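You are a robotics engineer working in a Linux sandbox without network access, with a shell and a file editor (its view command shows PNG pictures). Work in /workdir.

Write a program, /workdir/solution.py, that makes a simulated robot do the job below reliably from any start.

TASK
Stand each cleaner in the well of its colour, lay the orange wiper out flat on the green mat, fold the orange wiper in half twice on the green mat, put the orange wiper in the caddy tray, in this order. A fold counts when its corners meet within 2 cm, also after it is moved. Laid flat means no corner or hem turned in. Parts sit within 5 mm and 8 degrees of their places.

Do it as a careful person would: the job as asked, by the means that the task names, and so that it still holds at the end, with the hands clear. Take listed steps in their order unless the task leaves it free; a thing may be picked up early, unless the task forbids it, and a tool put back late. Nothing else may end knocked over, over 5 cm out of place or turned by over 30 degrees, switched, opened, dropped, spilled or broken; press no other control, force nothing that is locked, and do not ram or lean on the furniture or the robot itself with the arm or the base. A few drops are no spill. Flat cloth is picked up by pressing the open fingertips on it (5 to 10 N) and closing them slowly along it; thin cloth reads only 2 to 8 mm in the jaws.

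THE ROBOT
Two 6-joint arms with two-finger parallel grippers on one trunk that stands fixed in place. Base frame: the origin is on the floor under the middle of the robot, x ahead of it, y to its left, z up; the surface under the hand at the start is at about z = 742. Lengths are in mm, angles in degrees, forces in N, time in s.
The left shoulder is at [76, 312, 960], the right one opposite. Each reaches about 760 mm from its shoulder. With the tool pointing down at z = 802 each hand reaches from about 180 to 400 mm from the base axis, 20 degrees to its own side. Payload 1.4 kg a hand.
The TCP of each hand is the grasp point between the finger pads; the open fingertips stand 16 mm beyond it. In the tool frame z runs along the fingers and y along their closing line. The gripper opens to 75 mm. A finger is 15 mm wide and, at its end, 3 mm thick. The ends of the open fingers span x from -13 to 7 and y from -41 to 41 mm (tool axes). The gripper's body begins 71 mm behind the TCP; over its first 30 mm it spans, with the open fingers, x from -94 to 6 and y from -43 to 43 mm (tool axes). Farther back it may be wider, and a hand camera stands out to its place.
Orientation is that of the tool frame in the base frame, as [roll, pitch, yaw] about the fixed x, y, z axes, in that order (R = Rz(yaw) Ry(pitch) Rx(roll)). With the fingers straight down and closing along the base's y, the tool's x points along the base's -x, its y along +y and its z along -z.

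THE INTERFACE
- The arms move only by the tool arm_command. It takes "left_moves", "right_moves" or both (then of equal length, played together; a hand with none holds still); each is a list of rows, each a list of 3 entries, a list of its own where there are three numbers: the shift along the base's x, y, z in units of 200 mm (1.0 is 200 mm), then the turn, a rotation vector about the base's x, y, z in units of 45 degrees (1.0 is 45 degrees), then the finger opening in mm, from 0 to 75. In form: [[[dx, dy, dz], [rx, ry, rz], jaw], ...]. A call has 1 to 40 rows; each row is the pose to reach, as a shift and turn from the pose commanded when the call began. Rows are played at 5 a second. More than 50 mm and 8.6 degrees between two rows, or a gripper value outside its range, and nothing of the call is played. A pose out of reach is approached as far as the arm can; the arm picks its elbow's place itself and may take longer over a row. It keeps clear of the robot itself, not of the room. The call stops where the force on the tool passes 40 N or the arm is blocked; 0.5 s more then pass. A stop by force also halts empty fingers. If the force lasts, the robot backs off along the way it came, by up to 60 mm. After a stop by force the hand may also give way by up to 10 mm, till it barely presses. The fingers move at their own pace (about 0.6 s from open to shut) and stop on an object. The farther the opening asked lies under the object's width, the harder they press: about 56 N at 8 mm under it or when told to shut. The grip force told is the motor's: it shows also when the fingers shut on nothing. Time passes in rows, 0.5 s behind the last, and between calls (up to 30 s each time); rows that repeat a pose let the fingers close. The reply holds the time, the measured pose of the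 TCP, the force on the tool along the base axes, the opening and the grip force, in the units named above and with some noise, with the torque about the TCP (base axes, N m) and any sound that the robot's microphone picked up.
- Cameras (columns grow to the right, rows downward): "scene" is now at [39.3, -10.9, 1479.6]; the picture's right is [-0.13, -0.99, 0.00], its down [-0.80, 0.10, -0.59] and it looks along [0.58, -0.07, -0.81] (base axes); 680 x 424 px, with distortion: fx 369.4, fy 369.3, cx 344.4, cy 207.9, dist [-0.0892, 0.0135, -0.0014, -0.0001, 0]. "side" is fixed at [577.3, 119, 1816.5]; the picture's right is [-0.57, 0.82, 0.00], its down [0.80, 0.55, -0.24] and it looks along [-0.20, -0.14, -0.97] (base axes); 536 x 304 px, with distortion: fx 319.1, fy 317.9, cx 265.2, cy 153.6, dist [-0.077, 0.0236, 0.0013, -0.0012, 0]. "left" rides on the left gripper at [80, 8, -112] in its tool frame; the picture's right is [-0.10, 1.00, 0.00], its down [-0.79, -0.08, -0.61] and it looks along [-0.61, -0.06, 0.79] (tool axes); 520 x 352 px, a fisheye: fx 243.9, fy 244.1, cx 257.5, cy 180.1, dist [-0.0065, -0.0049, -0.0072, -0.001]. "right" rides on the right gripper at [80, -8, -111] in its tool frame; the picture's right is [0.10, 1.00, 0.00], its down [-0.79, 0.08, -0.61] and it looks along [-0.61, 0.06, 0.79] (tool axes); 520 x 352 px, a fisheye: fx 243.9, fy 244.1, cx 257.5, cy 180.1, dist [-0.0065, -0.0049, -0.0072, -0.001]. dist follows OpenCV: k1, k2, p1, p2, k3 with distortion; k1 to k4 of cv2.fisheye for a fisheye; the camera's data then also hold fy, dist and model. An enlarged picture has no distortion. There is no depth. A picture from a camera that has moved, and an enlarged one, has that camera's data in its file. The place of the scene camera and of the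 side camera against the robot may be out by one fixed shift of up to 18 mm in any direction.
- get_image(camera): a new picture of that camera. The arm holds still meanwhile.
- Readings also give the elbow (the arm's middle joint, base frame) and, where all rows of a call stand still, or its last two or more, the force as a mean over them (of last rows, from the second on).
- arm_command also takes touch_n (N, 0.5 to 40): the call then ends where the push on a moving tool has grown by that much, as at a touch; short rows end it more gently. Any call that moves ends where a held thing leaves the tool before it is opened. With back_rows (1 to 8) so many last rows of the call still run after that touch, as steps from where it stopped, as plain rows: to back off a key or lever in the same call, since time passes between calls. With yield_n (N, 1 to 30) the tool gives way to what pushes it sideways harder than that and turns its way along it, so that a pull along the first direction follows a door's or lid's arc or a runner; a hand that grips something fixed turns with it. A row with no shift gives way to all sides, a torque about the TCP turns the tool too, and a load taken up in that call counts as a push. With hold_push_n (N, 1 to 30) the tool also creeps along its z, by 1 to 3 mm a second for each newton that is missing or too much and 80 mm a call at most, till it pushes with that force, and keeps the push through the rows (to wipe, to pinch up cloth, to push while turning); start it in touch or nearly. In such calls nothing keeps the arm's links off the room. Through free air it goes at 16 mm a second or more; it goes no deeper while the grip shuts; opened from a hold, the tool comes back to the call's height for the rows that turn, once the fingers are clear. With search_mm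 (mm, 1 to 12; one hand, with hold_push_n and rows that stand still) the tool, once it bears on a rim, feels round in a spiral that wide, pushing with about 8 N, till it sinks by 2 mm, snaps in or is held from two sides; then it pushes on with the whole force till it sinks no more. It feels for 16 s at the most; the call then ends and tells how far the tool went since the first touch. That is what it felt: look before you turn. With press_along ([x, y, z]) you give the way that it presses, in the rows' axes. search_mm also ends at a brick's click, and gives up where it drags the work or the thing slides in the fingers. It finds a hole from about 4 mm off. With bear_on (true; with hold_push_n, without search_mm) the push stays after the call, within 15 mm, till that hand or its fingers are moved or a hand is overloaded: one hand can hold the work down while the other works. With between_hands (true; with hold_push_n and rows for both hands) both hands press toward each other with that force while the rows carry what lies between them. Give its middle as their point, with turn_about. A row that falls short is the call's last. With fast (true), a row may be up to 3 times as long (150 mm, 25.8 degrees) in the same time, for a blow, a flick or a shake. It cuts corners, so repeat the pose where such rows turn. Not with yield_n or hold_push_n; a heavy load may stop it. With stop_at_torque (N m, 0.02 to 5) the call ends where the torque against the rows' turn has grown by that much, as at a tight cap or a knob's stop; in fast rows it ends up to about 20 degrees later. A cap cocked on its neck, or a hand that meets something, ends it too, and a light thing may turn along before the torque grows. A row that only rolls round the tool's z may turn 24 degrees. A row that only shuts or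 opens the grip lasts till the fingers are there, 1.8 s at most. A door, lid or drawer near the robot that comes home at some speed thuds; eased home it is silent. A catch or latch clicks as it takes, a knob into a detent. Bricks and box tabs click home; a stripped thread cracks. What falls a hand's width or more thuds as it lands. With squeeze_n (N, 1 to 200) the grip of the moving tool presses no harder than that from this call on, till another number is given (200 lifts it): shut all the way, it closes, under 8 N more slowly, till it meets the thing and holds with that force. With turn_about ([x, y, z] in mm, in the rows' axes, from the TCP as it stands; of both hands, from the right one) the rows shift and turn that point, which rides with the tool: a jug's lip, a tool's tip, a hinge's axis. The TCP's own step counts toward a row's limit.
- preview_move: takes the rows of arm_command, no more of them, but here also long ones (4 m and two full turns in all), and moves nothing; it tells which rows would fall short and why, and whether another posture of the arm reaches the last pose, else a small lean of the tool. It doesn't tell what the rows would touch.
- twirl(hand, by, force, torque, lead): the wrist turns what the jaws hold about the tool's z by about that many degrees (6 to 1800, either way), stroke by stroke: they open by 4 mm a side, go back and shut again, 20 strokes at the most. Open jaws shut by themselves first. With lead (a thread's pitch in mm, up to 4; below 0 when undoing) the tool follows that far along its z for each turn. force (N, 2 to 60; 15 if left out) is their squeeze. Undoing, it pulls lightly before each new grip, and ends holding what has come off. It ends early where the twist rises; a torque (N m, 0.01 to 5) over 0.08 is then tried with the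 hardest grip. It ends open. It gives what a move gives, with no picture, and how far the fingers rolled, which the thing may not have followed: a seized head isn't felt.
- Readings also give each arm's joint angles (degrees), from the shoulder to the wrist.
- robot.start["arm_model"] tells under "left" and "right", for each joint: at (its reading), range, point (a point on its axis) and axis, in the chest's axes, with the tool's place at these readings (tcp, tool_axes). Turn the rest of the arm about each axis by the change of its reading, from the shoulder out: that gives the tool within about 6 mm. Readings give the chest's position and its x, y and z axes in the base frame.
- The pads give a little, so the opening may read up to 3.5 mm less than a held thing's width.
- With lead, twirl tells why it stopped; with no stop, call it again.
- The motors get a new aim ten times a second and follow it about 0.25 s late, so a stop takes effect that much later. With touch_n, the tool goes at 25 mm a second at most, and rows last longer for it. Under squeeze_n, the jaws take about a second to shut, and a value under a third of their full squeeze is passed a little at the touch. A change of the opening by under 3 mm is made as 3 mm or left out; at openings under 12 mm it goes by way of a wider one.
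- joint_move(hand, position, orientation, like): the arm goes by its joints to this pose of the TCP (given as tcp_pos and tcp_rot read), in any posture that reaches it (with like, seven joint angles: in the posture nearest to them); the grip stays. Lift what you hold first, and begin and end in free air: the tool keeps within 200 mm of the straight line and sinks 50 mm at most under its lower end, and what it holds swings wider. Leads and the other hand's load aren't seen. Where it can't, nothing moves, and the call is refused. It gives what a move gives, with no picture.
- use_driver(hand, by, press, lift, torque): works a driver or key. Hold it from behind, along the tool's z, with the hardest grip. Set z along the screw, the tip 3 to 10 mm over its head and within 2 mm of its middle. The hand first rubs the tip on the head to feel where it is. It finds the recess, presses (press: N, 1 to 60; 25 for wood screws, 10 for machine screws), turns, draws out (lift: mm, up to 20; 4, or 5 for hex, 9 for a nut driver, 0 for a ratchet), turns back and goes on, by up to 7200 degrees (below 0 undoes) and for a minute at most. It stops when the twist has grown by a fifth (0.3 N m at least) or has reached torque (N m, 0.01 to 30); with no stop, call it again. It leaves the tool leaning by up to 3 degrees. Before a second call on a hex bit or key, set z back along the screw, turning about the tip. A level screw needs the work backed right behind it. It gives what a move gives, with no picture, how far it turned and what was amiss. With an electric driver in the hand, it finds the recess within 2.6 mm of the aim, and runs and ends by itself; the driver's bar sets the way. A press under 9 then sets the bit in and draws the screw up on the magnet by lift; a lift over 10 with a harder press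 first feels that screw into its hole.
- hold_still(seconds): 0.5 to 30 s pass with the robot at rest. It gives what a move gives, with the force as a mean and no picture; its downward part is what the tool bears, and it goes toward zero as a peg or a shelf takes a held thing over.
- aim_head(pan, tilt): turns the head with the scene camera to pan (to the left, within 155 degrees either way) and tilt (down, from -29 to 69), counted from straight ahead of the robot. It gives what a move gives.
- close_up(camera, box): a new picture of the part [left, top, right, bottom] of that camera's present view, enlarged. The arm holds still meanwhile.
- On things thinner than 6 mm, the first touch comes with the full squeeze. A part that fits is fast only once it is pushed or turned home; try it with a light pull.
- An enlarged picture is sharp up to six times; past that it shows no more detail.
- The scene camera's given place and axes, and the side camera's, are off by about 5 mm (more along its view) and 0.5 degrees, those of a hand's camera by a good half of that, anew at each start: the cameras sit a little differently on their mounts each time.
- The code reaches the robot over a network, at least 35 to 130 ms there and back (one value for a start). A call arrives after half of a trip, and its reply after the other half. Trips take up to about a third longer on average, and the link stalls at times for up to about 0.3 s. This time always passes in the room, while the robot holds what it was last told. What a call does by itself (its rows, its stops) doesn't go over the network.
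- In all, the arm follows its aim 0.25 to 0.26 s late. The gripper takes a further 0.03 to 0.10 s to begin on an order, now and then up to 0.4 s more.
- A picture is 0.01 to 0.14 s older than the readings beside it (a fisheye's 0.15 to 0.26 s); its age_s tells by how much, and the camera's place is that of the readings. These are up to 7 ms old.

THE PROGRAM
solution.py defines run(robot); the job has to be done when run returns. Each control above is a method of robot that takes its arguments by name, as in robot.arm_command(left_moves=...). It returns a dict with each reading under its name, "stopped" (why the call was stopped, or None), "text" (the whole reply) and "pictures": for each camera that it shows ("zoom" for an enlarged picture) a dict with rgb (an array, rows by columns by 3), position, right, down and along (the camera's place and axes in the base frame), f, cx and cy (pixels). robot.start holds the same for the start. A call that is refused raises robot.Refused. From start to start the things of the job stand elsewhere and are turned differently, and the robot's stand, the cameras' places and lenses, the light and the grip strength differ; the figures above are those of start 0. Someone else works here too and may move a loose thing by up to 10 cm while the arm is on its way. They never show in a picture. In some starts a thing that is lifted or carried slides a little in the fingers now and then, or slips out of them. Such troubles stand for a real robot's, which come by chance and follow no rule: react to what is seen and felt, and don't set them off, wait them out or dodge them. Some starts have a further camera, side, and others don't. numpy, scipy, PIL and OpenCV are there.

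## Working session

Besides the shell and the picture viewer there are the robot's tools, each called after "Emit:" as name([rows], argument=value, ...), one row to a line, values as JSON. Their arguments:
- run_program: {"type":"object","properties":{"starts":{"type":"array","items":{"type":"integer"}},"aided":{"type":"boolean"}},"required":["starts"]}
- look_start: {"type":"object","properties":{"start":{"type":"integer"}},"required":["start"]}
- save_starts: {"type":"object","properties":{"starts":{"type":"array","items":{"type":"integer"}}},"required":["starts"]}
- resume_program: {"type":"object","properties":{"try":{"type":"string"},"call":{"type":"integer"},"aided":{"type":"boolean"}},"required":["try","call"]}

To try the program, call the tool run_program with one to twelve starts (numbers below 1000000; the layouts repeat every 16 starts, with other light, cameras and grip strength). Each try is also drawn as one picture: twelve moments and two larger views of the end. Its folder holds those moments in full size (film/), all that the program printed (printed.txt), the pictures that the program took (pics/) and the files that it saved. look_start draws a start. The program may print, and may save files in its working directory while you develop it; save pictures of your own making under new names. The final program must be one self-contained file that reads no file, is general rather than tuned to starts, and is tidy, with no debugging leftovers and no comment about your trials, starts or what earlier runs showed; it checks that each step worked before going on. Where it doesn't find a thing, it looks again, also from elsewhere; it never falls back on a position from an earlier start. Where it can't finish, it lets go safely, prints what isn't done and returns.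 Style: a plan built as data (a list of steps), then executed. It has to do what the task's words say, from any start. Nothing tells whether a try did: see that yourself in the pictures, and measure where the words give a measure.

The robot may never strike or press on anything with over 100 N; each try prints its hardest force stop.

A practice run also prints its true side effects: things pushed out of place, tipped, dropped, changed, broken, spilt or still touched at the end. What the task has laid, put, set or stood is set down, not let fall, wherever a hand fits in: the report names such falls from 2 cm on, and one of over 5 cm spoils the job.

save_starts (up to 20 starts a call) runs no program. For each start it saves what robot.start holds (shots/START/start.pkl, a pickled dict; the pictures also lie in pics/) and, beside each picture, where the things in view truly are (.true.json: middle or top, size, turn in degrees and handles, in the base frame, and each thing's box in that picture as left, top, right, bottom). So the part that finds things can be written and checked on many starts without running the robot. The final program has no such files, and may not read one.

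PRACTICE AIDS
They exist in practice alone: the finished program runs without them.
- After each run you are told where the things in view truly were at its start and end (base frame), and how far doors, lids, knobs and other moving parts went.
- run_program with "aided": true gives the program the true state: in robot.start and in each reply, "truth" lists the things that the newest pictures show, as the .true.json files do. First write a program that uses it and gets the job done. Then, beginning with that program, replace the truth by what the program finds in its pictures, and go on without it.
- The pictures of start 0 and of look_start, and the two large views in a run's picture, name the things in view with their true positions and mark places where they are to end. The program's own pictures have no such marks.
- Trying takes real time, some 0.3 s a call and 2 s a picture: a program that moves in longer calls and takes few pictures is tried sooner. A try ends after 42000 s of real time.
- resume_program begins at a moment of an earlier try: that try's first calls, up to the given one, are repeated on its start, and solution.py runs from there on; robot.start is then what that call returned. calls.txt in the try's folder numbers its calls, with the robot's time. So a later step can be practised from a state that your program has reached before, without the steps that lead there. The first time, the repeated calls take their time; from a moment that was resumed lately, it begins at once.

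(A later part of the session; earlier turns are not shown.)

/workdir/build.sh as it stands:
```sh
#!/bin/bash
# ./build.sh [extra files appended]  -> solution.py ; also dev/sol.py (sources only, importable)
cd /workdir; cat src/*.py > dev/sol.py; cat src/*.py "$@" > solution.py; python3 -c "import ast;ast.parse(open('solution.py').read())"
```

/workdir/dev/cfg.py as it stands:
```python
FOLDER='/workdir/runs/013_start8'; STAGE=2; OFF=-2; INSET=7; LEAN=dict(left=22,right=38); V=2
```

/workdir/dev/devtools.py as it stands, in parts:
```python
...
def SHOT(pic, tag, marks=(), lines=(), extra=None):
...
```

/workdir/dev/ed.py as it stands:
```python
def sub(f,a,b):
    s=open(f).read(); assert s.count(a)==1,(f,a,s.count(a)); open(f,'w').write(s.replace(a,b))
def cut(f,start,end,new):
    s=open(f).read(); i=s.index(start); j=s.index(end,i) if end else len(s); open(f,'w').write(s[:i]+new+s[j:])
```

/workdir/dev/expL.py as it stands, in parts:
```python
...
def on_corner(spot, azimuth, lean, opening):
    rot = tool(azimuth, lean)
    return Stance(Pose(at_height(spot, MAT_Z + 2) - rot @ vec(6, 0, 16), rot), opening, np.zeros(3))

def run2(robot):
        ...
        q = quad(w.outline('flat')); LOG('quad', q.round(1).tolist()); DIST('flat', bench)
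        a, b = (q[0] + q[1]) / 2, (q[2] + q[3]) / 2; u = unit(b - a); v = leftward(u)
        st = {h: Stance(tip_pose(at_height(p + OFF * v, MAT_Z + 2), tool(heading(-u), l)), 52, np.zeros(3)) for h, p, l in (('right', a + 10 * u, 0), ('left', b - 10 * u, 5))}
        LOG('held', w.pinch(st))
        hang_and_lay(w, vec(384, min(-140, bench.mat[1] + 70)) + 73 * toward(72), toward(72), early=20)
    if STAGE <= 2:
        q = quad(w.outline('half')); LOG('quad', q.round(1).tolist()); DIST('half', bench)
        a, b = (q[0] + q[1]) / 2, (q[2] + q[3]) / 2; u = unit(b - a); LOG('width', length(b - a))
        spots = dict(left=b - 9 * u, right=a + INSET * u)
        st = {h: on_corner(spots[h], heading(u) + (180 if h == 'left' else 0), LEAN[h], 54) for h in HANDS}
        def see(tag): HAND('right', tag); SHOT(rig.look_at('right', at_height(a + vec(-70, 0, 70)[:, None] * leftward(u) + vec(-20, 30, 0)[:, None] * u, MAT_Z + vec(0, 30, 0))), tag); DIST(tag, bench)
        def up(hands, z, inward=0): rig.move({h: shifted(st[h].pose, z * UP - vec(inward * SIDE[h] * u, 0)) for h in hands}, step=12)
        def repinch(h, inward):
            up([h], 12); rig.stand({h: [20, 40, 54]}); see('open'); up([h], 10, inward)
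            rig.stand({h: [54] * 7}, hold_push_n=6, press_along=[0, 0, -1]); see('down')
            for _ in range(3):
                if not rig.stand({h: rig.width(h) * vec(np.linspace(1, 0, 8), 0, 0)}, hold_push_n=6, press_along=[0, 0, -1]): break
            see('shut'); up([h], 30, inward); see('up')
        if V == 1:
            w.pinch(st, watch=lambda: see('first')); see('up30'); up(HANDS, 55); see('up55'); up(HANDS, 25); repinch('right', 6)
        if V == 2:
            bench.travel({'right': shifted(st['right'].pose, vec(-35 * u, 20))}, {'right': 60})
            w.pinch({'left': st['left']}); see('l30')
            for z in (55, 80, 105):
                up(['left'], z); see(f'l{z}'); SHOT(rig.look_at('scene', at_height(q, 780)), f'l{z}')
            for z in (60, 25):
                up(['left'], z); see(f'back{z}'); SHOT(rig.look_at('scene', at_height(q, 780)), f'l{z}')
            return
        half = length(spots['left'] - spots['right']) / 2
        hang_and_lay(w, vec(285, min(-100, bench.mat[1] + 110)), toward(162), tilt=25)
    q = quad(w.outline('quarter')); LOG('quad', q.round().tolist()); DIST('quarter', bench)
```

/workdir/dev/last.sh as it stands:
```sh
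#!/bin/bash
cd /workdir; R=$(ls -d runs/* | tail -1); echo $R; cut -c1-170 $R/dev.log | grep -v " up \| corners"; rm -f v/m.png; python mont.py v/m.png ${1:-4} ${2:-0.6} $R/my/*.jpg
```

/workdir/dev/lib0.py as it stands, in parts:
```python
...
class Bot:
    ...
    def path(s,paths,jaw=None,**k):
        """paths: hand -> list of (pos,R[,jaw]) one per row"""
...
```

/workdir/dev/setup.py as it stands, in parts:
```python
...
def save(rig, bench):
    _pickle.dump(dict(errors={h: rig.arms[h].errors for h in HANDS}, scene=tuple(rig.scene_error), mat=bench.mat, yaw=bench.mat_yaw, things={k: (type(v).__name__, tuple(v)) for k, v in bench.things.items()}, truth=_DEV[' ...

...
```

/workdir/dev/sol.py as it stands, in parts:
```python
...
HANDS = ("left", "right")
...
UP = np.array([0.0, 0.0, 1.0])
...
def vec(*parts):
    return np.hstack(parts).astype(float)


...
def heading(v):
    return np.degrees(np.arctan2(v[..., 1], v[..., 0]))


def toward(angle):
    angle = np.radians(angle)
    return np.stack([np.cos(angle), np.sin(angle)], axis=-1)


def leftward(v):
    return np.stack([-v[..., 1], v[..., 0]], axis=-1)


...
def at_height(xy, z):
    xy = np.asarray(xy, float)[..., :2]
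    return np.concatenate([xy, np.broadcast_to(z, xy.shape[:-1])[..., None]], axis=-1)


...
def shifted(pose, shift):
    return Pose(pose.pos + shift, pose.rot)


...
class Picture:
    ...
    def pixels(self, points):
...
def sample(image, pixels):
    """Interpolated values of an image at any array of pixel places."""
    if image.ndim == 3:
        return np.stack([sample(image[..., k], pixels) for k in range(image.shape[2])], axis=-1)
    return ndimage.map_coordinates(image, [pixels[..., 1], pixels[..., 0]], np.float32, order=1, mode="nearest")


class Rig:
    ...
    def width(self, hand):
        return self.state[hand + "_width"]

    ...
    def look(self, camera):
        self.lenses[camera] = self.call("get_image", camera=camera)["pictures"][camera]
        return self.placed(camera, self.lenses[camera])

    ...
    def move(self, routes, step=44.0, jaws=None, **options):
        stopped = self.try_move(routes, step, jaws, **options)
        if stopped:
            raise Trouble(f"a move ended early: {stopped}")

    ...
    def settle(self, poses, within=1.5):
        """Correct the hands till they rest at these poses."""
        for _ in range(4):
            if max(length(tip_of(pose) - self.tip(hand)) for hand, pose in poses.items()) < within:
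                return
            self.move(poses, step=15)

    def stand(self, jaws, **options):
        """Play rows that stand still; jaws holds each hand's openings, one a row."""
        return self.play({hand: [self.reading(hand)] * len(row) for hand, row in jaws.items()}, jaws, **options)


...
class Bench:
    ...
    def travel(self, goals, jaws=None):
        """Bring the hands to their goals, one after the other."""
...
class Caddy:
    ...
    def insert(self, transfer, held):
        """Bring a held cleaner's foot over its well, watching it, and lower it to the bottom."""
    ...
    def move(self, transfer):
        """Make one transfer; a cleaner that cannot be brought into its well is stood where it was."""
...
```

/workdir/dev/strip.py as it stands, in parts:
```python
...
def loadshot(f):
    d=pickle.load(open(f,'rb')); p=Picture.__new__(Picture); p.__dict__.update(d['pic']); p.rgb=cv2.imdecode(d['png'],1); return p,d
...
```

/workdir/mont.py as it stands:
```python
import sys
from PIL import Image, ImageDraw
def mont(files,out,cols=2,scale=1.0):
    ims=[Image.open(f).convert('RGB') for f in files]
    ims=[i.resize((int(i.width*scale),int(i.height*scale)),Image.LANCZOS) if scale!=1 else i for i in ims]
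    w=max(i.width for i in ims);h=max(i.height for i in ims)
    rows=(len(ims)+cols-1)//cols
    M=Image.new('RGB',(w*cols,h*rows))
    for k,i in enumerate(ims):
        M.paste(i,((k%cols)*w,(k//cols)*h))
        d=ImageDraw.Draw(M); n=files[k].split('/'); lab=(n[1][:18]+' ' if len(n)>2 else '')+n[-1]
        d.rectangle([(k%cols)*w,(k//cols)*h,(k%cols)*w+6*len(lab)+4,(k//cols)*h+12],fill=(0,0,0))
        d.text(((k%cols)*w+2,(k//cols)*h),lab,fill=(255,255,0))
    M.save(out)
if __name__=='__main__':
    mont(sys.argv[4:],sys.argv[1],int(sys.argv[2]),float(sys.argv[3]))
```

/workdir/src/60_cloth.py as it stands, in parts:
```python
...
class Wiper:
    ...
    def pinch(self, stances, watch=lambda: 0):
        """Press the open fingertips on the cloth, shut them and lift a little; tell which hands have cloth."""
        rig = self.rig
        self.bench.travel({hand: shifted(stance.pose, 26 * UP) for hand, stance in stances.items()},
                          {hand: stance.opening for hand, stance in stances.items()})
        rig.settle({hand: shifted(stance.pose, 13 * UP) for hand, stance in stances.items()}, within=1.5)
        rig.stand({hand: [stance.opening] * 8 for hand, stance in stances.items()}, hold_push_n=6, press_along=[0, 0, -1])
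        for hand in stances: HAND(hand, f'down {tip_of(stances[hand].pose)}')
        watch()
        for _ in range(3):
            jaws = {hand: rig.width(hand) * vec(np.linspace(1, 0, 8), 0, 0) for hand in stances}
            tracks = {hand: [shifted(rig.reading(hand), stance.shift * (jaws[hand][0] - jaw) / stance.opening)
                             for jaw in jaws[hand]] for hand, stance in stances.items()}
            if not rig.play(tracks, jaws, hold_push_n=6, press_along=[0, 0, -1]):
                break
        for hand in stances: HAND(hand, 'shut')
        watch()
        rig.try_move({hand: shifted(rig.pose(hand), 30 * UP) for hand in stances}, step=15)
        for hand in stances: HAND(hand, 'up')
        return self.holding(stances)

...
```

View /workdir/v/m.png

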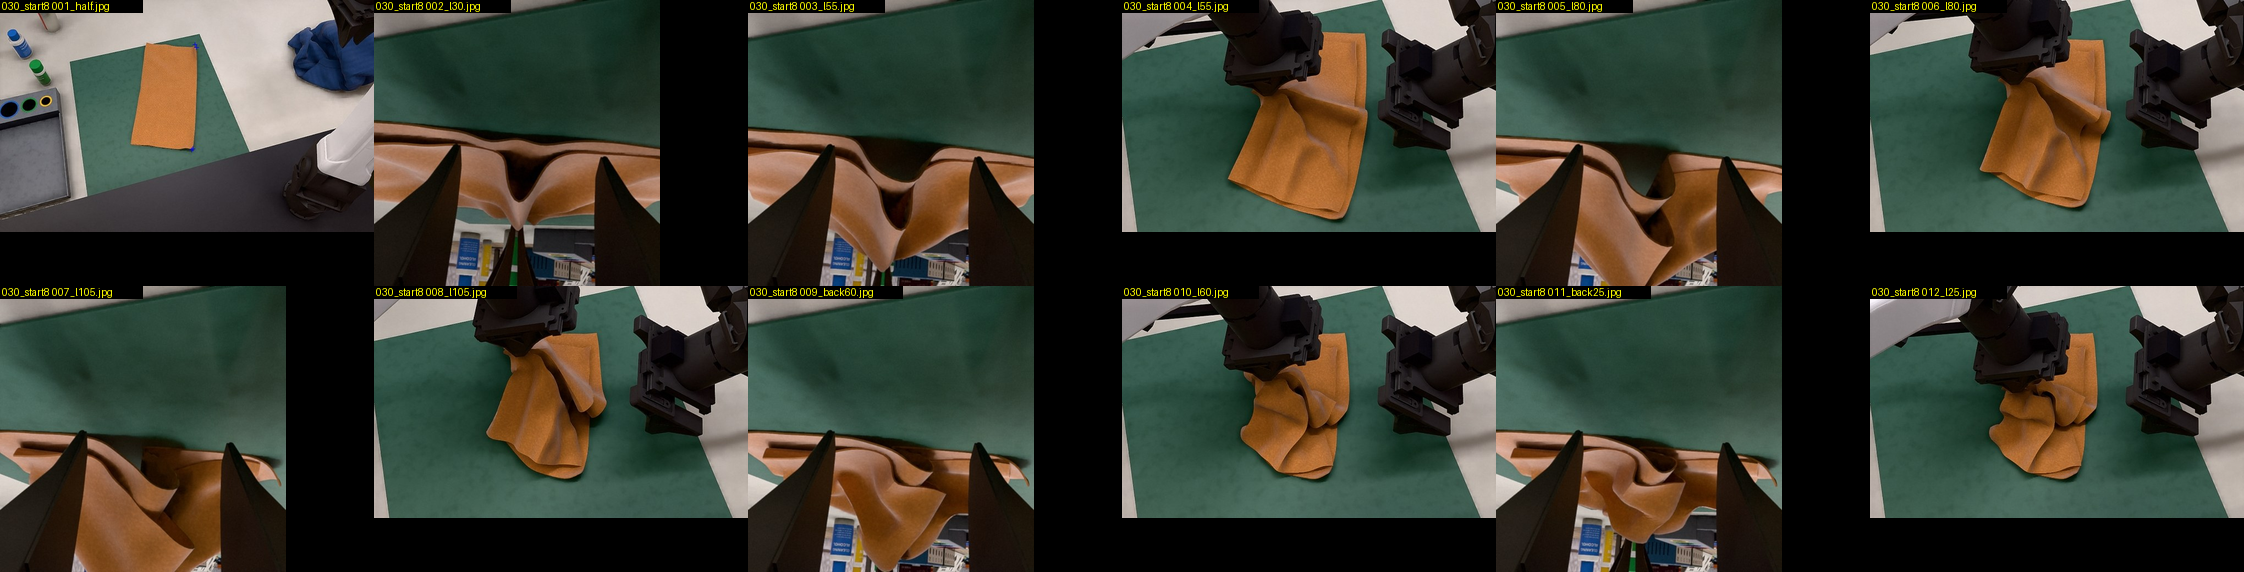

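```bash
cd /workdir
cat dev/strip.py | head -12; cat > /tmp/v.py <<'EOF'
import sys; sys.path.insert(0,'/workdir/dev')
from strip import *
out=[]
for f in ('002_l30','003_l55'):
    p,d=loadshot(f'/workdir/runs/030_start8/my/{f}.pkl')
    a=vec(357,-199.5); u=toward(69.4); v=leftward(u)
    g=np.stack(np.meshgrid(np.arange(-70,70,.2),np.arange(-15,45,.2)),-1)
    im=np.uint8(sample(p.rgb,p.pixels(at_height(a+g[...,:1]*v+g[...,1:]*u,744)))); im[::50,::3]=255; im[::3,::50]=255; out.append(im)
Image.fromarray(np.hstack(out)).save('/workdir/v/m.png')
EOF
python /tmp/v.py
```

```text
"""top-down strips of the outline pictures: strip.py run cols scale starts...  (one row a start)"""
import sys,glob,pickle; sys.path.insert(0,'/workdir/dev')
from sol import *
from PIL import Image
def loadshot(f):
    d=pickle.load(open(f,'rb')); p=Picture.__new__(Picture); p.__dict__.update(d['pic']); p.rgb=cv2.imdecode(d['png'],1); return p,d
def topdown(f,scale=.42,ext=(-210,220,-290,230)):
    p,d=loadshot(f); mat=d['extra']['mat']
    xs=np.arange(ext[1],ext[0],-1/scale); ys=np.arange(ext[3],ext[2],-1/scale); G=np.stack(np.meshgrid(xs,ys,indexing='ij'),-1)+mat
    px=p.pixels(at_height(G,745.)).astype('f4'); im=cv2.remap(cv2.GaussianBlur(p.rgb,(0,0),.4/scale*.6),px[...,0],px[...,1],cv2.INTER_LINEAR)
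    to=lambda q:(int(round((ext[3]-(q[1]-mat[1]))*scale)),int(round((ext[1]-(q[0]-mat[0]))*scale)))
    t=d['truth'].get('orange wiper')
```

View /workdir/v/m.png

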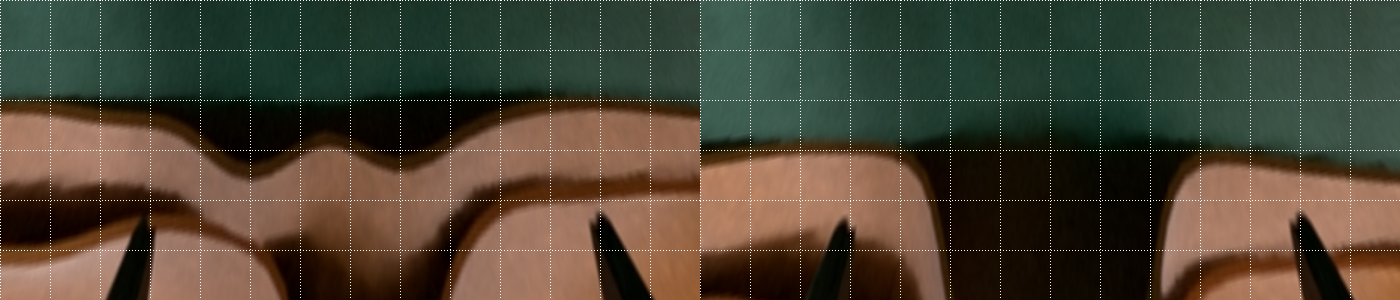

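```bash
cd /workdir && cat > /tmp/e.py <<'EOF'
import sys; sys.path.insert(0,'dev')
from ed import *
e='dev/expL.py'
sub(e,"left=b - 9 * u","left=b - EDGE * u")
cut(e,"        if V == 2:","        half = length","""        if V == 2:
            bench.travel({'right': shifted(st['right'].pose, 26 * UP)}, {'right': 56}); rig.settle({'right': shifted(st['right'].pose, 7 * UP)})
            def both(tag): see(tag); SHOT(rig.look('left'), tag)
            w.pinch({'left': st['left']}, watch=lambda: both('pinch')); both('l30')
            up(['left'], 45, 8); both('l45')
            rig.stand({'right': [48, 40, 32, 24, 16, 8, 0, 0]}); see('shut')
            up(HANDS, 60); both('up60')
""")
sub('src/60_cloth.py',"rig.width(hand) * vec(np.linspace(1, 0, 8), 0, 0) for","vec(np.linspace(max(rig.width(hand), 7), 7, 7), 0, 0, 0) for")
EOF
python /tmp/e.py; echo "FOLDER='/workdir/runs/013_start8'; STAGE=2; OFF=-2; INSET=6; EDGE=-2; LEAN=dict(left=18,right=36); V=2" > dev/cfg.py; ./build.sh dev/devtools.py dev/setup.py dev/expL.py dev/cfg.py; cd /tmp/dry && python k.py | head -5
```

```text
(360, -95)
   half 5 room/clear/gap [ 7. 99. 99. 99.]
   quarter 42 room/clear/gap [ 9. 13. 28. 56.]
cpu 3.493777275085449
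(410, -245)
```

Emit:
resume_program(try="029_start8", call=159, aided=true)

```text
start 8: the program ran to its end; ended at 385 s after 39 calls; force stops 0; side effects: none; picture: runs/031_start8/film.png
truly, at the start (base frame, mm): contact cleaner can middle [688.0, 130.0, 802.0], turned 134.0 degrees; alcohol bottle middle [607.0, 212.0, 790.0], turned -26.0 degrees; swab tube middle [502.0, 162.0, 785.0], turned -116.0 degrees; grease pen middle [617.0, 310.0, 795.0], turned -88.0 degrees; orange wiper middle [334.0, -63.0, 764.0], its own corners [[382.0, 26.0, 750.0], [389.0, -71.0, 743.0], [308.0, -124.0, 743.0], [319.0, 15.0, 789.0]], 21% lying open; green mat top [360.0, -95.0, 742.0], turned 90.0 degrees; caddy tray top [294.0, 230.0, 744.0], turned 90.0 degrees; cleaning caddy middle [325.0, 230.0, 759.0], turned -90.0 degrees; black plug middle [422.0, 407.0, 746.0], turned -90.0 degrees; black lead middle [294.0, 431.0, 743.0]; black plug middle [422.0, 455.0, 746.0], turned -90.0 degrees; blue plug middle [422.0, 509.0, 746.0], turned -90.0 degrees; blue lead middle [294.0, 533.0, 743.0]; blue plug middle [422.0, 557.0, 746.0], turned -90.0 degrees; brown plug middle [422.0, 611.0, 746.0], turned -90.0 degrees; brown lead middle [294.0, 635.0, 743.0]
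truly, at the end (base frame, mm): contact cleaner can middle [688.0, 130.0, 802.0], turned 134.0 degrees; alcohol bottle middle [607.0, 212.0, 790.0], turned -26.0 degrees; swab tube middle [502.0, 162.0, 785.0], turned -116.0 degrees; grease pen middle [617.0, 310.0, 795.0], turned -88.0 degrees; orange wiper middle [361.0, -122.0, 751.0], its own corners [[454.0, -168.0, 743.0], [426.0, -131.0, 746.0], [378.0, -215.0, 752.0], [397.0, -214.0, 750.0]], 29% lying open; green mat top [360.0, -95.0, 742.0], turned 90.0 degrees; caddy tray top [294.0, 230.0, 744.0], turned 90.0 degrees; blue lead middle [294.0, 533.0, 743.0]; black lead middle [294.0, 431.0, 743.0]; blue work t-shirt middle [374.0, -616.0, 786.0], its own corners (two of the hem, then the upper outer ends) [[472.0, -659.0, 742.0], [440.0, -640.0, 741.0], [471.0, -576.0, 770.0], [470.0, -590.0, 744.0]], the middle of its top edge [315.0, -595.0, 819.0], 12% lying open; blue plug middle [422.0, 509.0, 746.0], turned -90.0 degrees; black plug middle [422.0, 455.0, 746.0], turned -90.0 degrees; blue plug middle [422.0, 557.0, 746.0], turned -90.0 degrees; black plug middle [422.0, 407.0, 746.0], turned -90.0 degrees; brown lead middle [294.0, 635.0, 743.0]; brown plug middle [422.0, 611.0, 746.0], turned -90.0 degrees
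```

```bash
cd /workdir && dev/last.sh 6 0.55 | grep -v "pinch right tip"
```

```text
runs/031_start8
[1 t326] quad [[219.8, -150.2], [493.8, -249.0], [544.8, -115.2], [270.3, -15.1]]
[1 t326] half C [[497, -248, 746], [222, -148, 751], [220, -144, 753], [498, -243, 758]] d [292, 4, 295, 13, 295, 291] top 758.0
[1 t326] width 143.7
[9 t341] down [406.5 -68.  747.8] left tip [406.2 -68.2 743.3] az -110.6 lean 17.9 F [-3.0, 3.5, 5.8] w 54.0 0.2
[10 t341] pinch C [[497, -248, 746], [222, -148, 751], [220, -144, 753], [498, -243, 758]] d [292, 4, 295, 13, 295, 291] top 758.0
[12 t345] shut left tip [403.7 -66.8 742.7] az -110.2 lean 17.9 F [-0.2, 1.7, 6.2] w 1.9 55.8
[13 t345] pinch C [[498, -235, 746], [223, -145, 753], [223, -139, 753], [499, -229, 758]] d [289, 6, 290, 13, 291, 288] top 761.0
[15 t346] l30 right tip [ 359.1 -190.7  755.8] az 69.4 lean 35.8 F [-0.4, -0.1, 0.8] w 56.2 0.0
[16 t346] l30 C [[498, -235, 746], [226, -141, 753], [227, -136, 753], [499, -229, 759]] d [287, 5, 287, 14, 288, 286] top 779.0
[18 t348] l45 right tip [ 359.1 -190.7  755.8] az 69.4 lean 35.8 F [1.3, 0.8, 1.3] w 56.2 0.0
[19 t348] l45 C [[498, -231, 746], [232, -135, 753], [233, -131, 753], [498, -225, 758]] d [282, 4, 281, 13, 283, 280] top 808.0
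[21 t361] shut right tip [ 359.9 -189.5  756. ] az 69.5 lean 36.2 F [0.3, 0.2, -0.2] w 8.7 14.9
[22 t361] shut C [[497, -230, 745], [242, -144, 754], [245, -143, 754], [483, -228, 758]] d [269, 3, 252, 19, 266, 255] top 808.0
[23 t363] up60 right tip [ 360.4 -191.   807.2] az 69.3 lean 36.1 F [0.6, 1.3, -1.9] w 8.7 14.8
[24 t363] up60 C [[488, -227, 743], [250, -147, 759], [257, -165, 745], [463, -228, 757]] d [251, 23, 215, 28, 239, 227] top 822.0
[25 t363] swivel 2.4
[26 t365] lifted left tip [406.2 -67.  906.4] az -110.6 lean 27.5 F [1.4, -0.3, -2.2] w 1.9 55.9
[26 t365] lifted right tip [ 360.4 -190.9  906.9] az 69.4 lean 36.1 F [1.6, 0.0, -0.4] w 8.7 14.2
[28 t367] hang C [[446, -171, 743], [426, -120, 747], [418, -218, 770], [468, -215, 763]] d [54, 100, 50, 53, 61, 105] top 917.0
[30 t371] end C [[449, -158, 743], [421, -120, 745], [372, -205, 752], [391, -204, 752]] d [47, 98, 19, 74, 90, 89] top 788.0
[30 t371] end left tip [307.3 -38.6 754.7] az -104.6 lean 27.9 F [2.3, -2.1, -1.3] w 1.9 55.5
[30 t371] end right tip [ 266.9 -161.3  754.4] az 72.7 lean 33.1 F [0.6, 0.2, 1.0] w 8.7 14.3
[36 t385] quad [[249.0, -166.0], [404.0, -217.0], [459.0, -68.0], [302.0, -34.0]]
[36 t385] quarter C [[449, -158, 743], [421, -121, 746], [373, -205, 752], [392, -204, 750]] d [46, 96, 19, 73, 89, 88] top 786.0
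```

View /workdir/v/m.png

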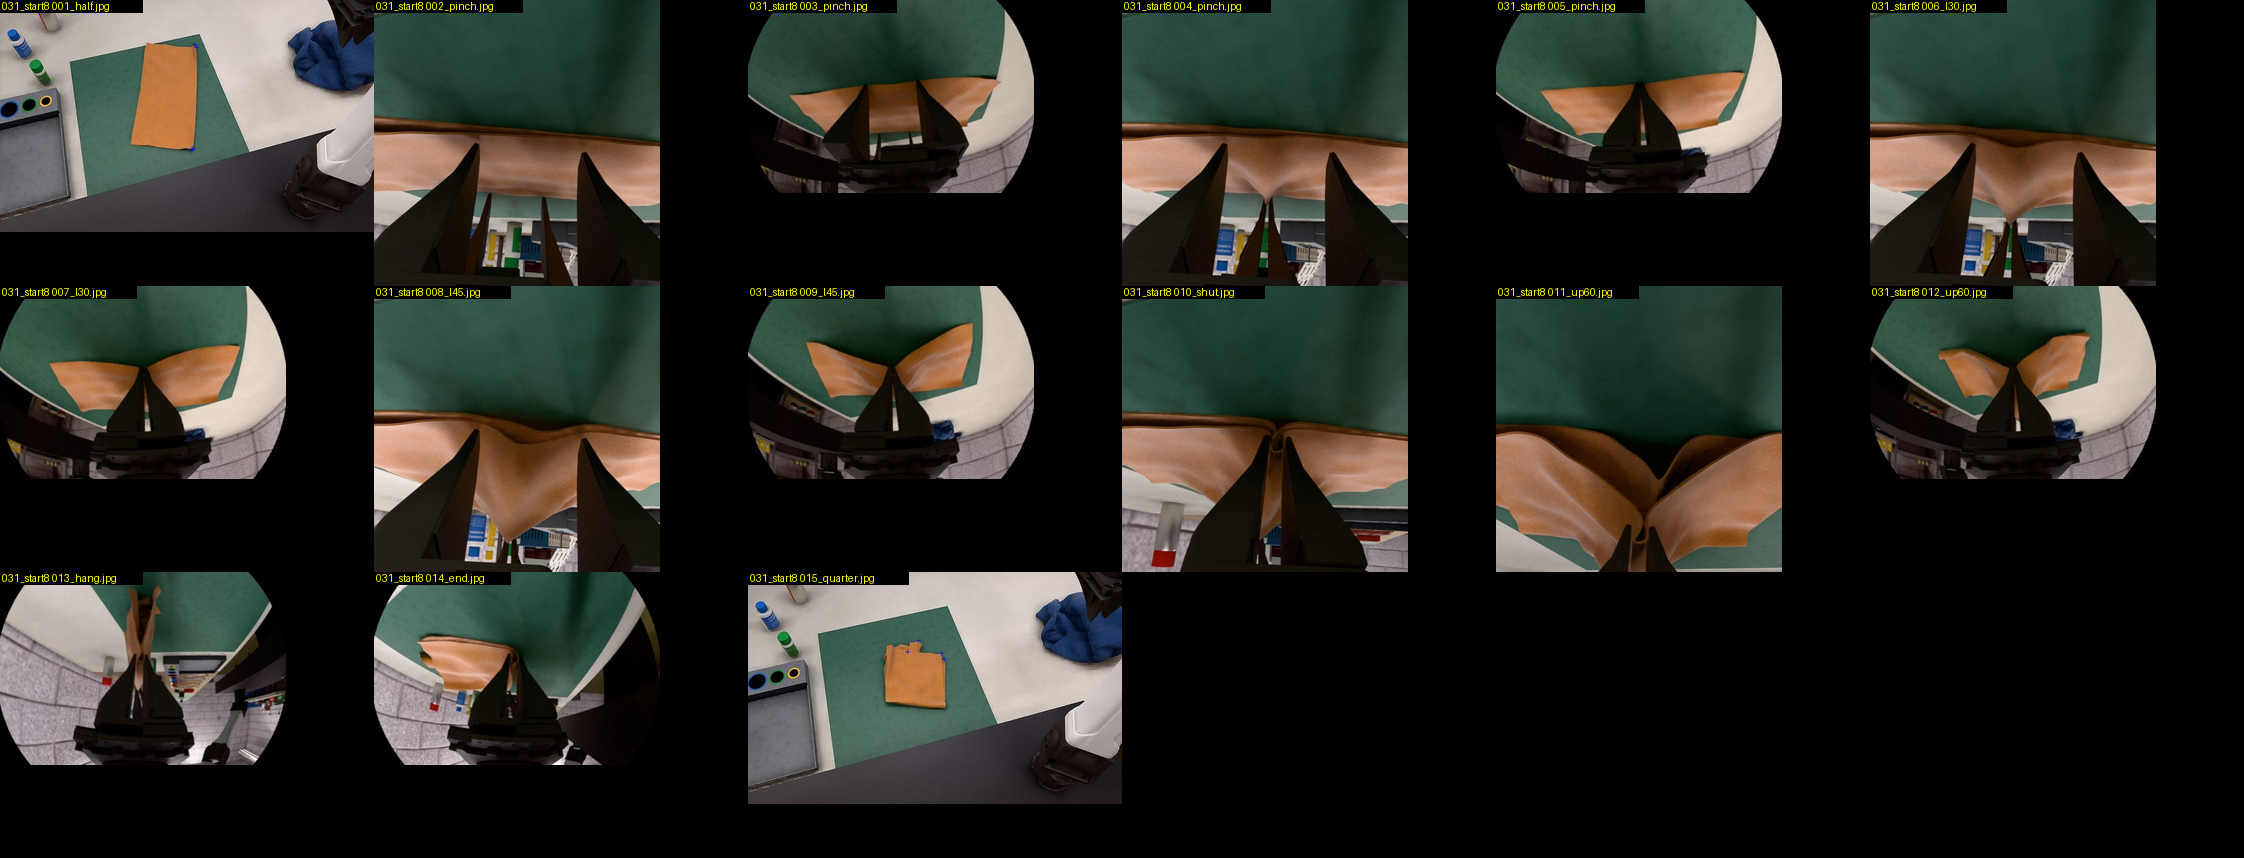

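```bash
cd /workdir
cat > /tmp/e.py <<'EOF'
import sys; sys.path.insert(0,'dev')
from ed import *
e='dev/expL.py'
cut(e,"        if V == 2:","        half = length","""        if V == 2:
            bench.travel({'right': shifted(st['right'].pose, 26 * UP)}, {'right': 56}); rig.settle({'right': shifted(st['right'].pose, 7 * UP)})
            w.pinch({'left': st['left']})
            for z, inward, lean in LIFTS:
                rig.move({'left': shifted(on_corner(spots['left'] - inward * u, heading(-u), lean, 0).pose, z * UP)}, step=12); see(f'l{z}')
                SHOT(rig.look('left'), f'l{z}')
            rig.stand({'right': [30]}); see('half'); rig.stand({'right': [0, 0]}); see('shut')
            up(HANDS, 60); see('up60')
""")
EOF
python /tmp/e.py; echo "FOLDER='/workdir/runs/013_start8'; STAGE=2; OFF=-2; INSET=16; EDGE=-1; LEAN=dict(left=18,right=36); V=2; LIFTS=((55,8,35),(75,16,40),(95,28,40))" > dev/cfg.py; ./build.sh dev/devtools.py dev/setup.py dev/expL.py dev/cfg.py; cd /tmp/dry && python k.py | head -4
```

```text
(360, -95)
   half 5 room/clear/gap [ 7. 99. 99. 99.]
   quarter 44 room/clear/gap [ 9. 15. 21. 65.]
cpu 5.231281518936157
```

Emit:
resume_program(try="029_start8", call=159, aided=true)

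```text
start 8: the program ran to its end; ended at 382 s after 39 calls; force stops 0; side effects: none; picture: runs/032_start8/film.png
truly, at the start (base frame, mm): contact cleaner can middle [688.0, 130.0, 802.0], turned 134.0 degrees; alcohol bottle middle [607.0, 212.0, 790.0], turned -26.0 degrees; swab tube middle [502.0, 162.0, 785.0], turned -116.0 degrees; grease pen middle [617.0, 310.0, 795.0], turned -88.0 degrees; orange wiper middle [334.0, -63.0, 764.0], its own corners [[382.0, 26.0, 750.0], [389.0, -71.0, 743.0], [308.0, -124.0, 743.0], [319.0, 15.0, 789.0]], 21% lying open; green mat top [360.0, -95.0, 742.0], turned 90.0 degrees; caddy tray top [294.0, 230.0, 744.0], turned 90.0 degrees; cleaning caddy middle [325.0, 230.0, 759.0], turned -90.0 degrees; black plug middle [422.0, 407.0, 746.0], turned -90.0 degrees; black lead middle [294.0, 431.0, 743.0]; black plug middle [422.0, 455.0, 746.0], turned -90.0 degrees; blue plug middle [422.0, 509.0, 746.0], turned -90.0 degrees; blue lead middle [294.0, 533.0, 743.0]; blue plug middle [422.0, 557.0, 746.0], turned -90.0 degrees; brown plug middle [422.0, 611.0, 746.0], turned -90.0 degrees; brown lead middle [294.0, 635.0, 743.0]
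truly, at the end (base frame, mm): contact cleaner can middle [688.0, 130.0, 802.0], turned 134.0 degrees; alcohol bottle middle [607.0, 212.0, 790.0], turned -26.0 degrees; swab tube middle [502.0, 162.0, 785.0], turned -116.0 degrees; grease pen middle [617.0, 310.0, 795.0], turned -88.0 degrees; orange wiper middle [317.0, -128.0, 757.0], its own corners [[368.0, -182.0, 749.0], [355.0, -177.0, 752.0], [348.0, -173.0, 758.0], [340.0, -223.0, 743.0]], 23% lying open; green mat top [360.0, -95.0, 742.0], turned 90.0 degrees; caddy tray top [294.0, 230.0, 744.0], turned 90.0 degrees; black lead middle [294.0, 431.0, 743.0]; blue lead middle [294.0, 533.0, 743.0]; blue work t-shirt middle [374.0, -616.0, 786.0], its own corners (two of the hem, then the upper outer ends) [[472.0, -659.0, 742.0], [440.0, -640.0, 741.0], [471.0, -576.0, 770.0], [470.0, -590.0, 744.0]], the middle of its top edge [315.0, -595.0, 819.0], 12% lying open; black plug middle [422.0, 455.0, 746.0], turned -90.0 degrees; blue plug middle [422.0, 509.0, 746.0], turned -90.0 degrees; black plug middle [422.0, 407.0, 746.0], turned -90.0 degrees; blue plug middle [422.0, 557.0, 746.0], turned -90.0 degrees; brown lead middle [294.0, 635.0, 743.0]; brown plug middle [422.0, 611.0, 746.0], turned -90.0 degrees
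```

```bash
cd /workdir && dev/last.sh 7 0.5 | grep -v "l[0-9]* right tip"
```

```text
runs/032_start8
[1 t326] quad [[219.8, -150.2], [493.8, -249.0], [544.8, -115.2], [270.3, -15.1]]
[1 t326] half C [[497, -248, 746], [222, -148, 751], [220, -144, 753], [498, -243, 758]] d [292, 4, 295, 13, 295, 291] top 758.0
[1 t326] width 143.7
[7 t340] down [406.1 -69.  747.8] left tip [406.3 -68.5 743.8] az -110.7 lean 18.1 F [-1.8, 2.4, 7.6] w 54.0 0.5
[8 t342]   stop: stopped in row 4 (left hand): the held thing left the tool; the commanded pose is now the measured one
[9 t346] shut left tip [406.5 -70.9 742.9] az -110.3 lean 18.5 F [-2.5, 3.2, 6.4] w 2.3 55.7
[12 t349] l55 C [[487, -219, 743], [241, -133, 755], [242, -129, 755], [486, -214, 758]] d [260, 4, 258, 15, 261, 258] top 826.0
[15 t350] l75 C [[483, -213, 743], [249, -131, 755], [250, -127, 755], [482, -208, 757]] d [248, 4, 245, 14, 248, 245] top 846.0
[18 t351] l95 C [[474, -202, 743], [264, -129, 756], [264, -125, 756], [472, -197, 756]] d [222, 3, 220, 14, 224, 218] top 866.0
[20 t352] half right tip [ 363.4 -180.9  755.3] az 69.4 lean 35.7 F [-0.4, -1.1, -0.2] w 30.0 0.1
[21 t352] half C [[474, -201, 743], [268, -131, 757], [268, -127, 757], [472, -197, 756]] d [218, 3, 215, 13, 219, 214] top 866.0
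[22 t358] shut right tip [ 363.3 -180.8  755.3] az 69.4 lean 35.7 F [0.6, -0.7, -0.5] w 3.8 19.6
[23 t358] shut C [[455, -204, 743], [279, -138, 758], [279, -135, 757], [454, -199, 757]] d [188, 3, 186, 14, 189, 185] top 866.0
[24 t360] up60 right tip [ 363.1 -182.2  807.5] az 69.3 lean 35.8 F [0.9, 0.8, -2.9] w 3.8 19.2
[25 t360] up60 C [[419, -204, 743], [315, -168, 745], [313, -164, 745], [418, -205, 751]] d [110, 4, 112, 8, 113, 109] top 862.0
[25 t360] swivel 3.0
[26 t362] lifted left tip [406.2 -72.3 904.6] az -110.7 lean 34.0 F [3.8, -3.6, 1.2] w 2.3 55.9
[26 t362] lifted right tip [ 363.5 -181.5  906.9] az 69.4 lean 35.9 F [1.3, 1.0, -1.7] w 3.8 19.0
[28 t365] hang C [[462, -196, 806], [472, -180, 814], [453, -193, 817], [460, -215, 819]] d [20, 23, 23, 23, 14, 37] top 951.0
[30 t368] end C [[363, -173, 748], [351, -166, 752], [344, -161, 759], [333, -210, 743]] d [14, 11, 52, 47, 25, 48] top 810.0
[30 t368] end left tip [304.3 -43.7 755.2] az -100.5 lean 32.7 F [0.9, -1.7, -0.9] w 2.3 56.7
[30 t368] end right tip [ 270.6 -156.1  755.7] az 73.3 lean 33.3 F [-2.1, 0.5, 0.9] w 3.8 19.1
[36 t382] quad [[239.0, -118.0], [343.0, -222.0], [418.0, -99.0], [297.0, -32.0]]
[36 t382] quarter C [[363, -172, 749], [350, -167, 752], [343, -163, 758], [335, -213, 743]] d [14, 10, 52, 50, 23, 49] top 783.0
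```

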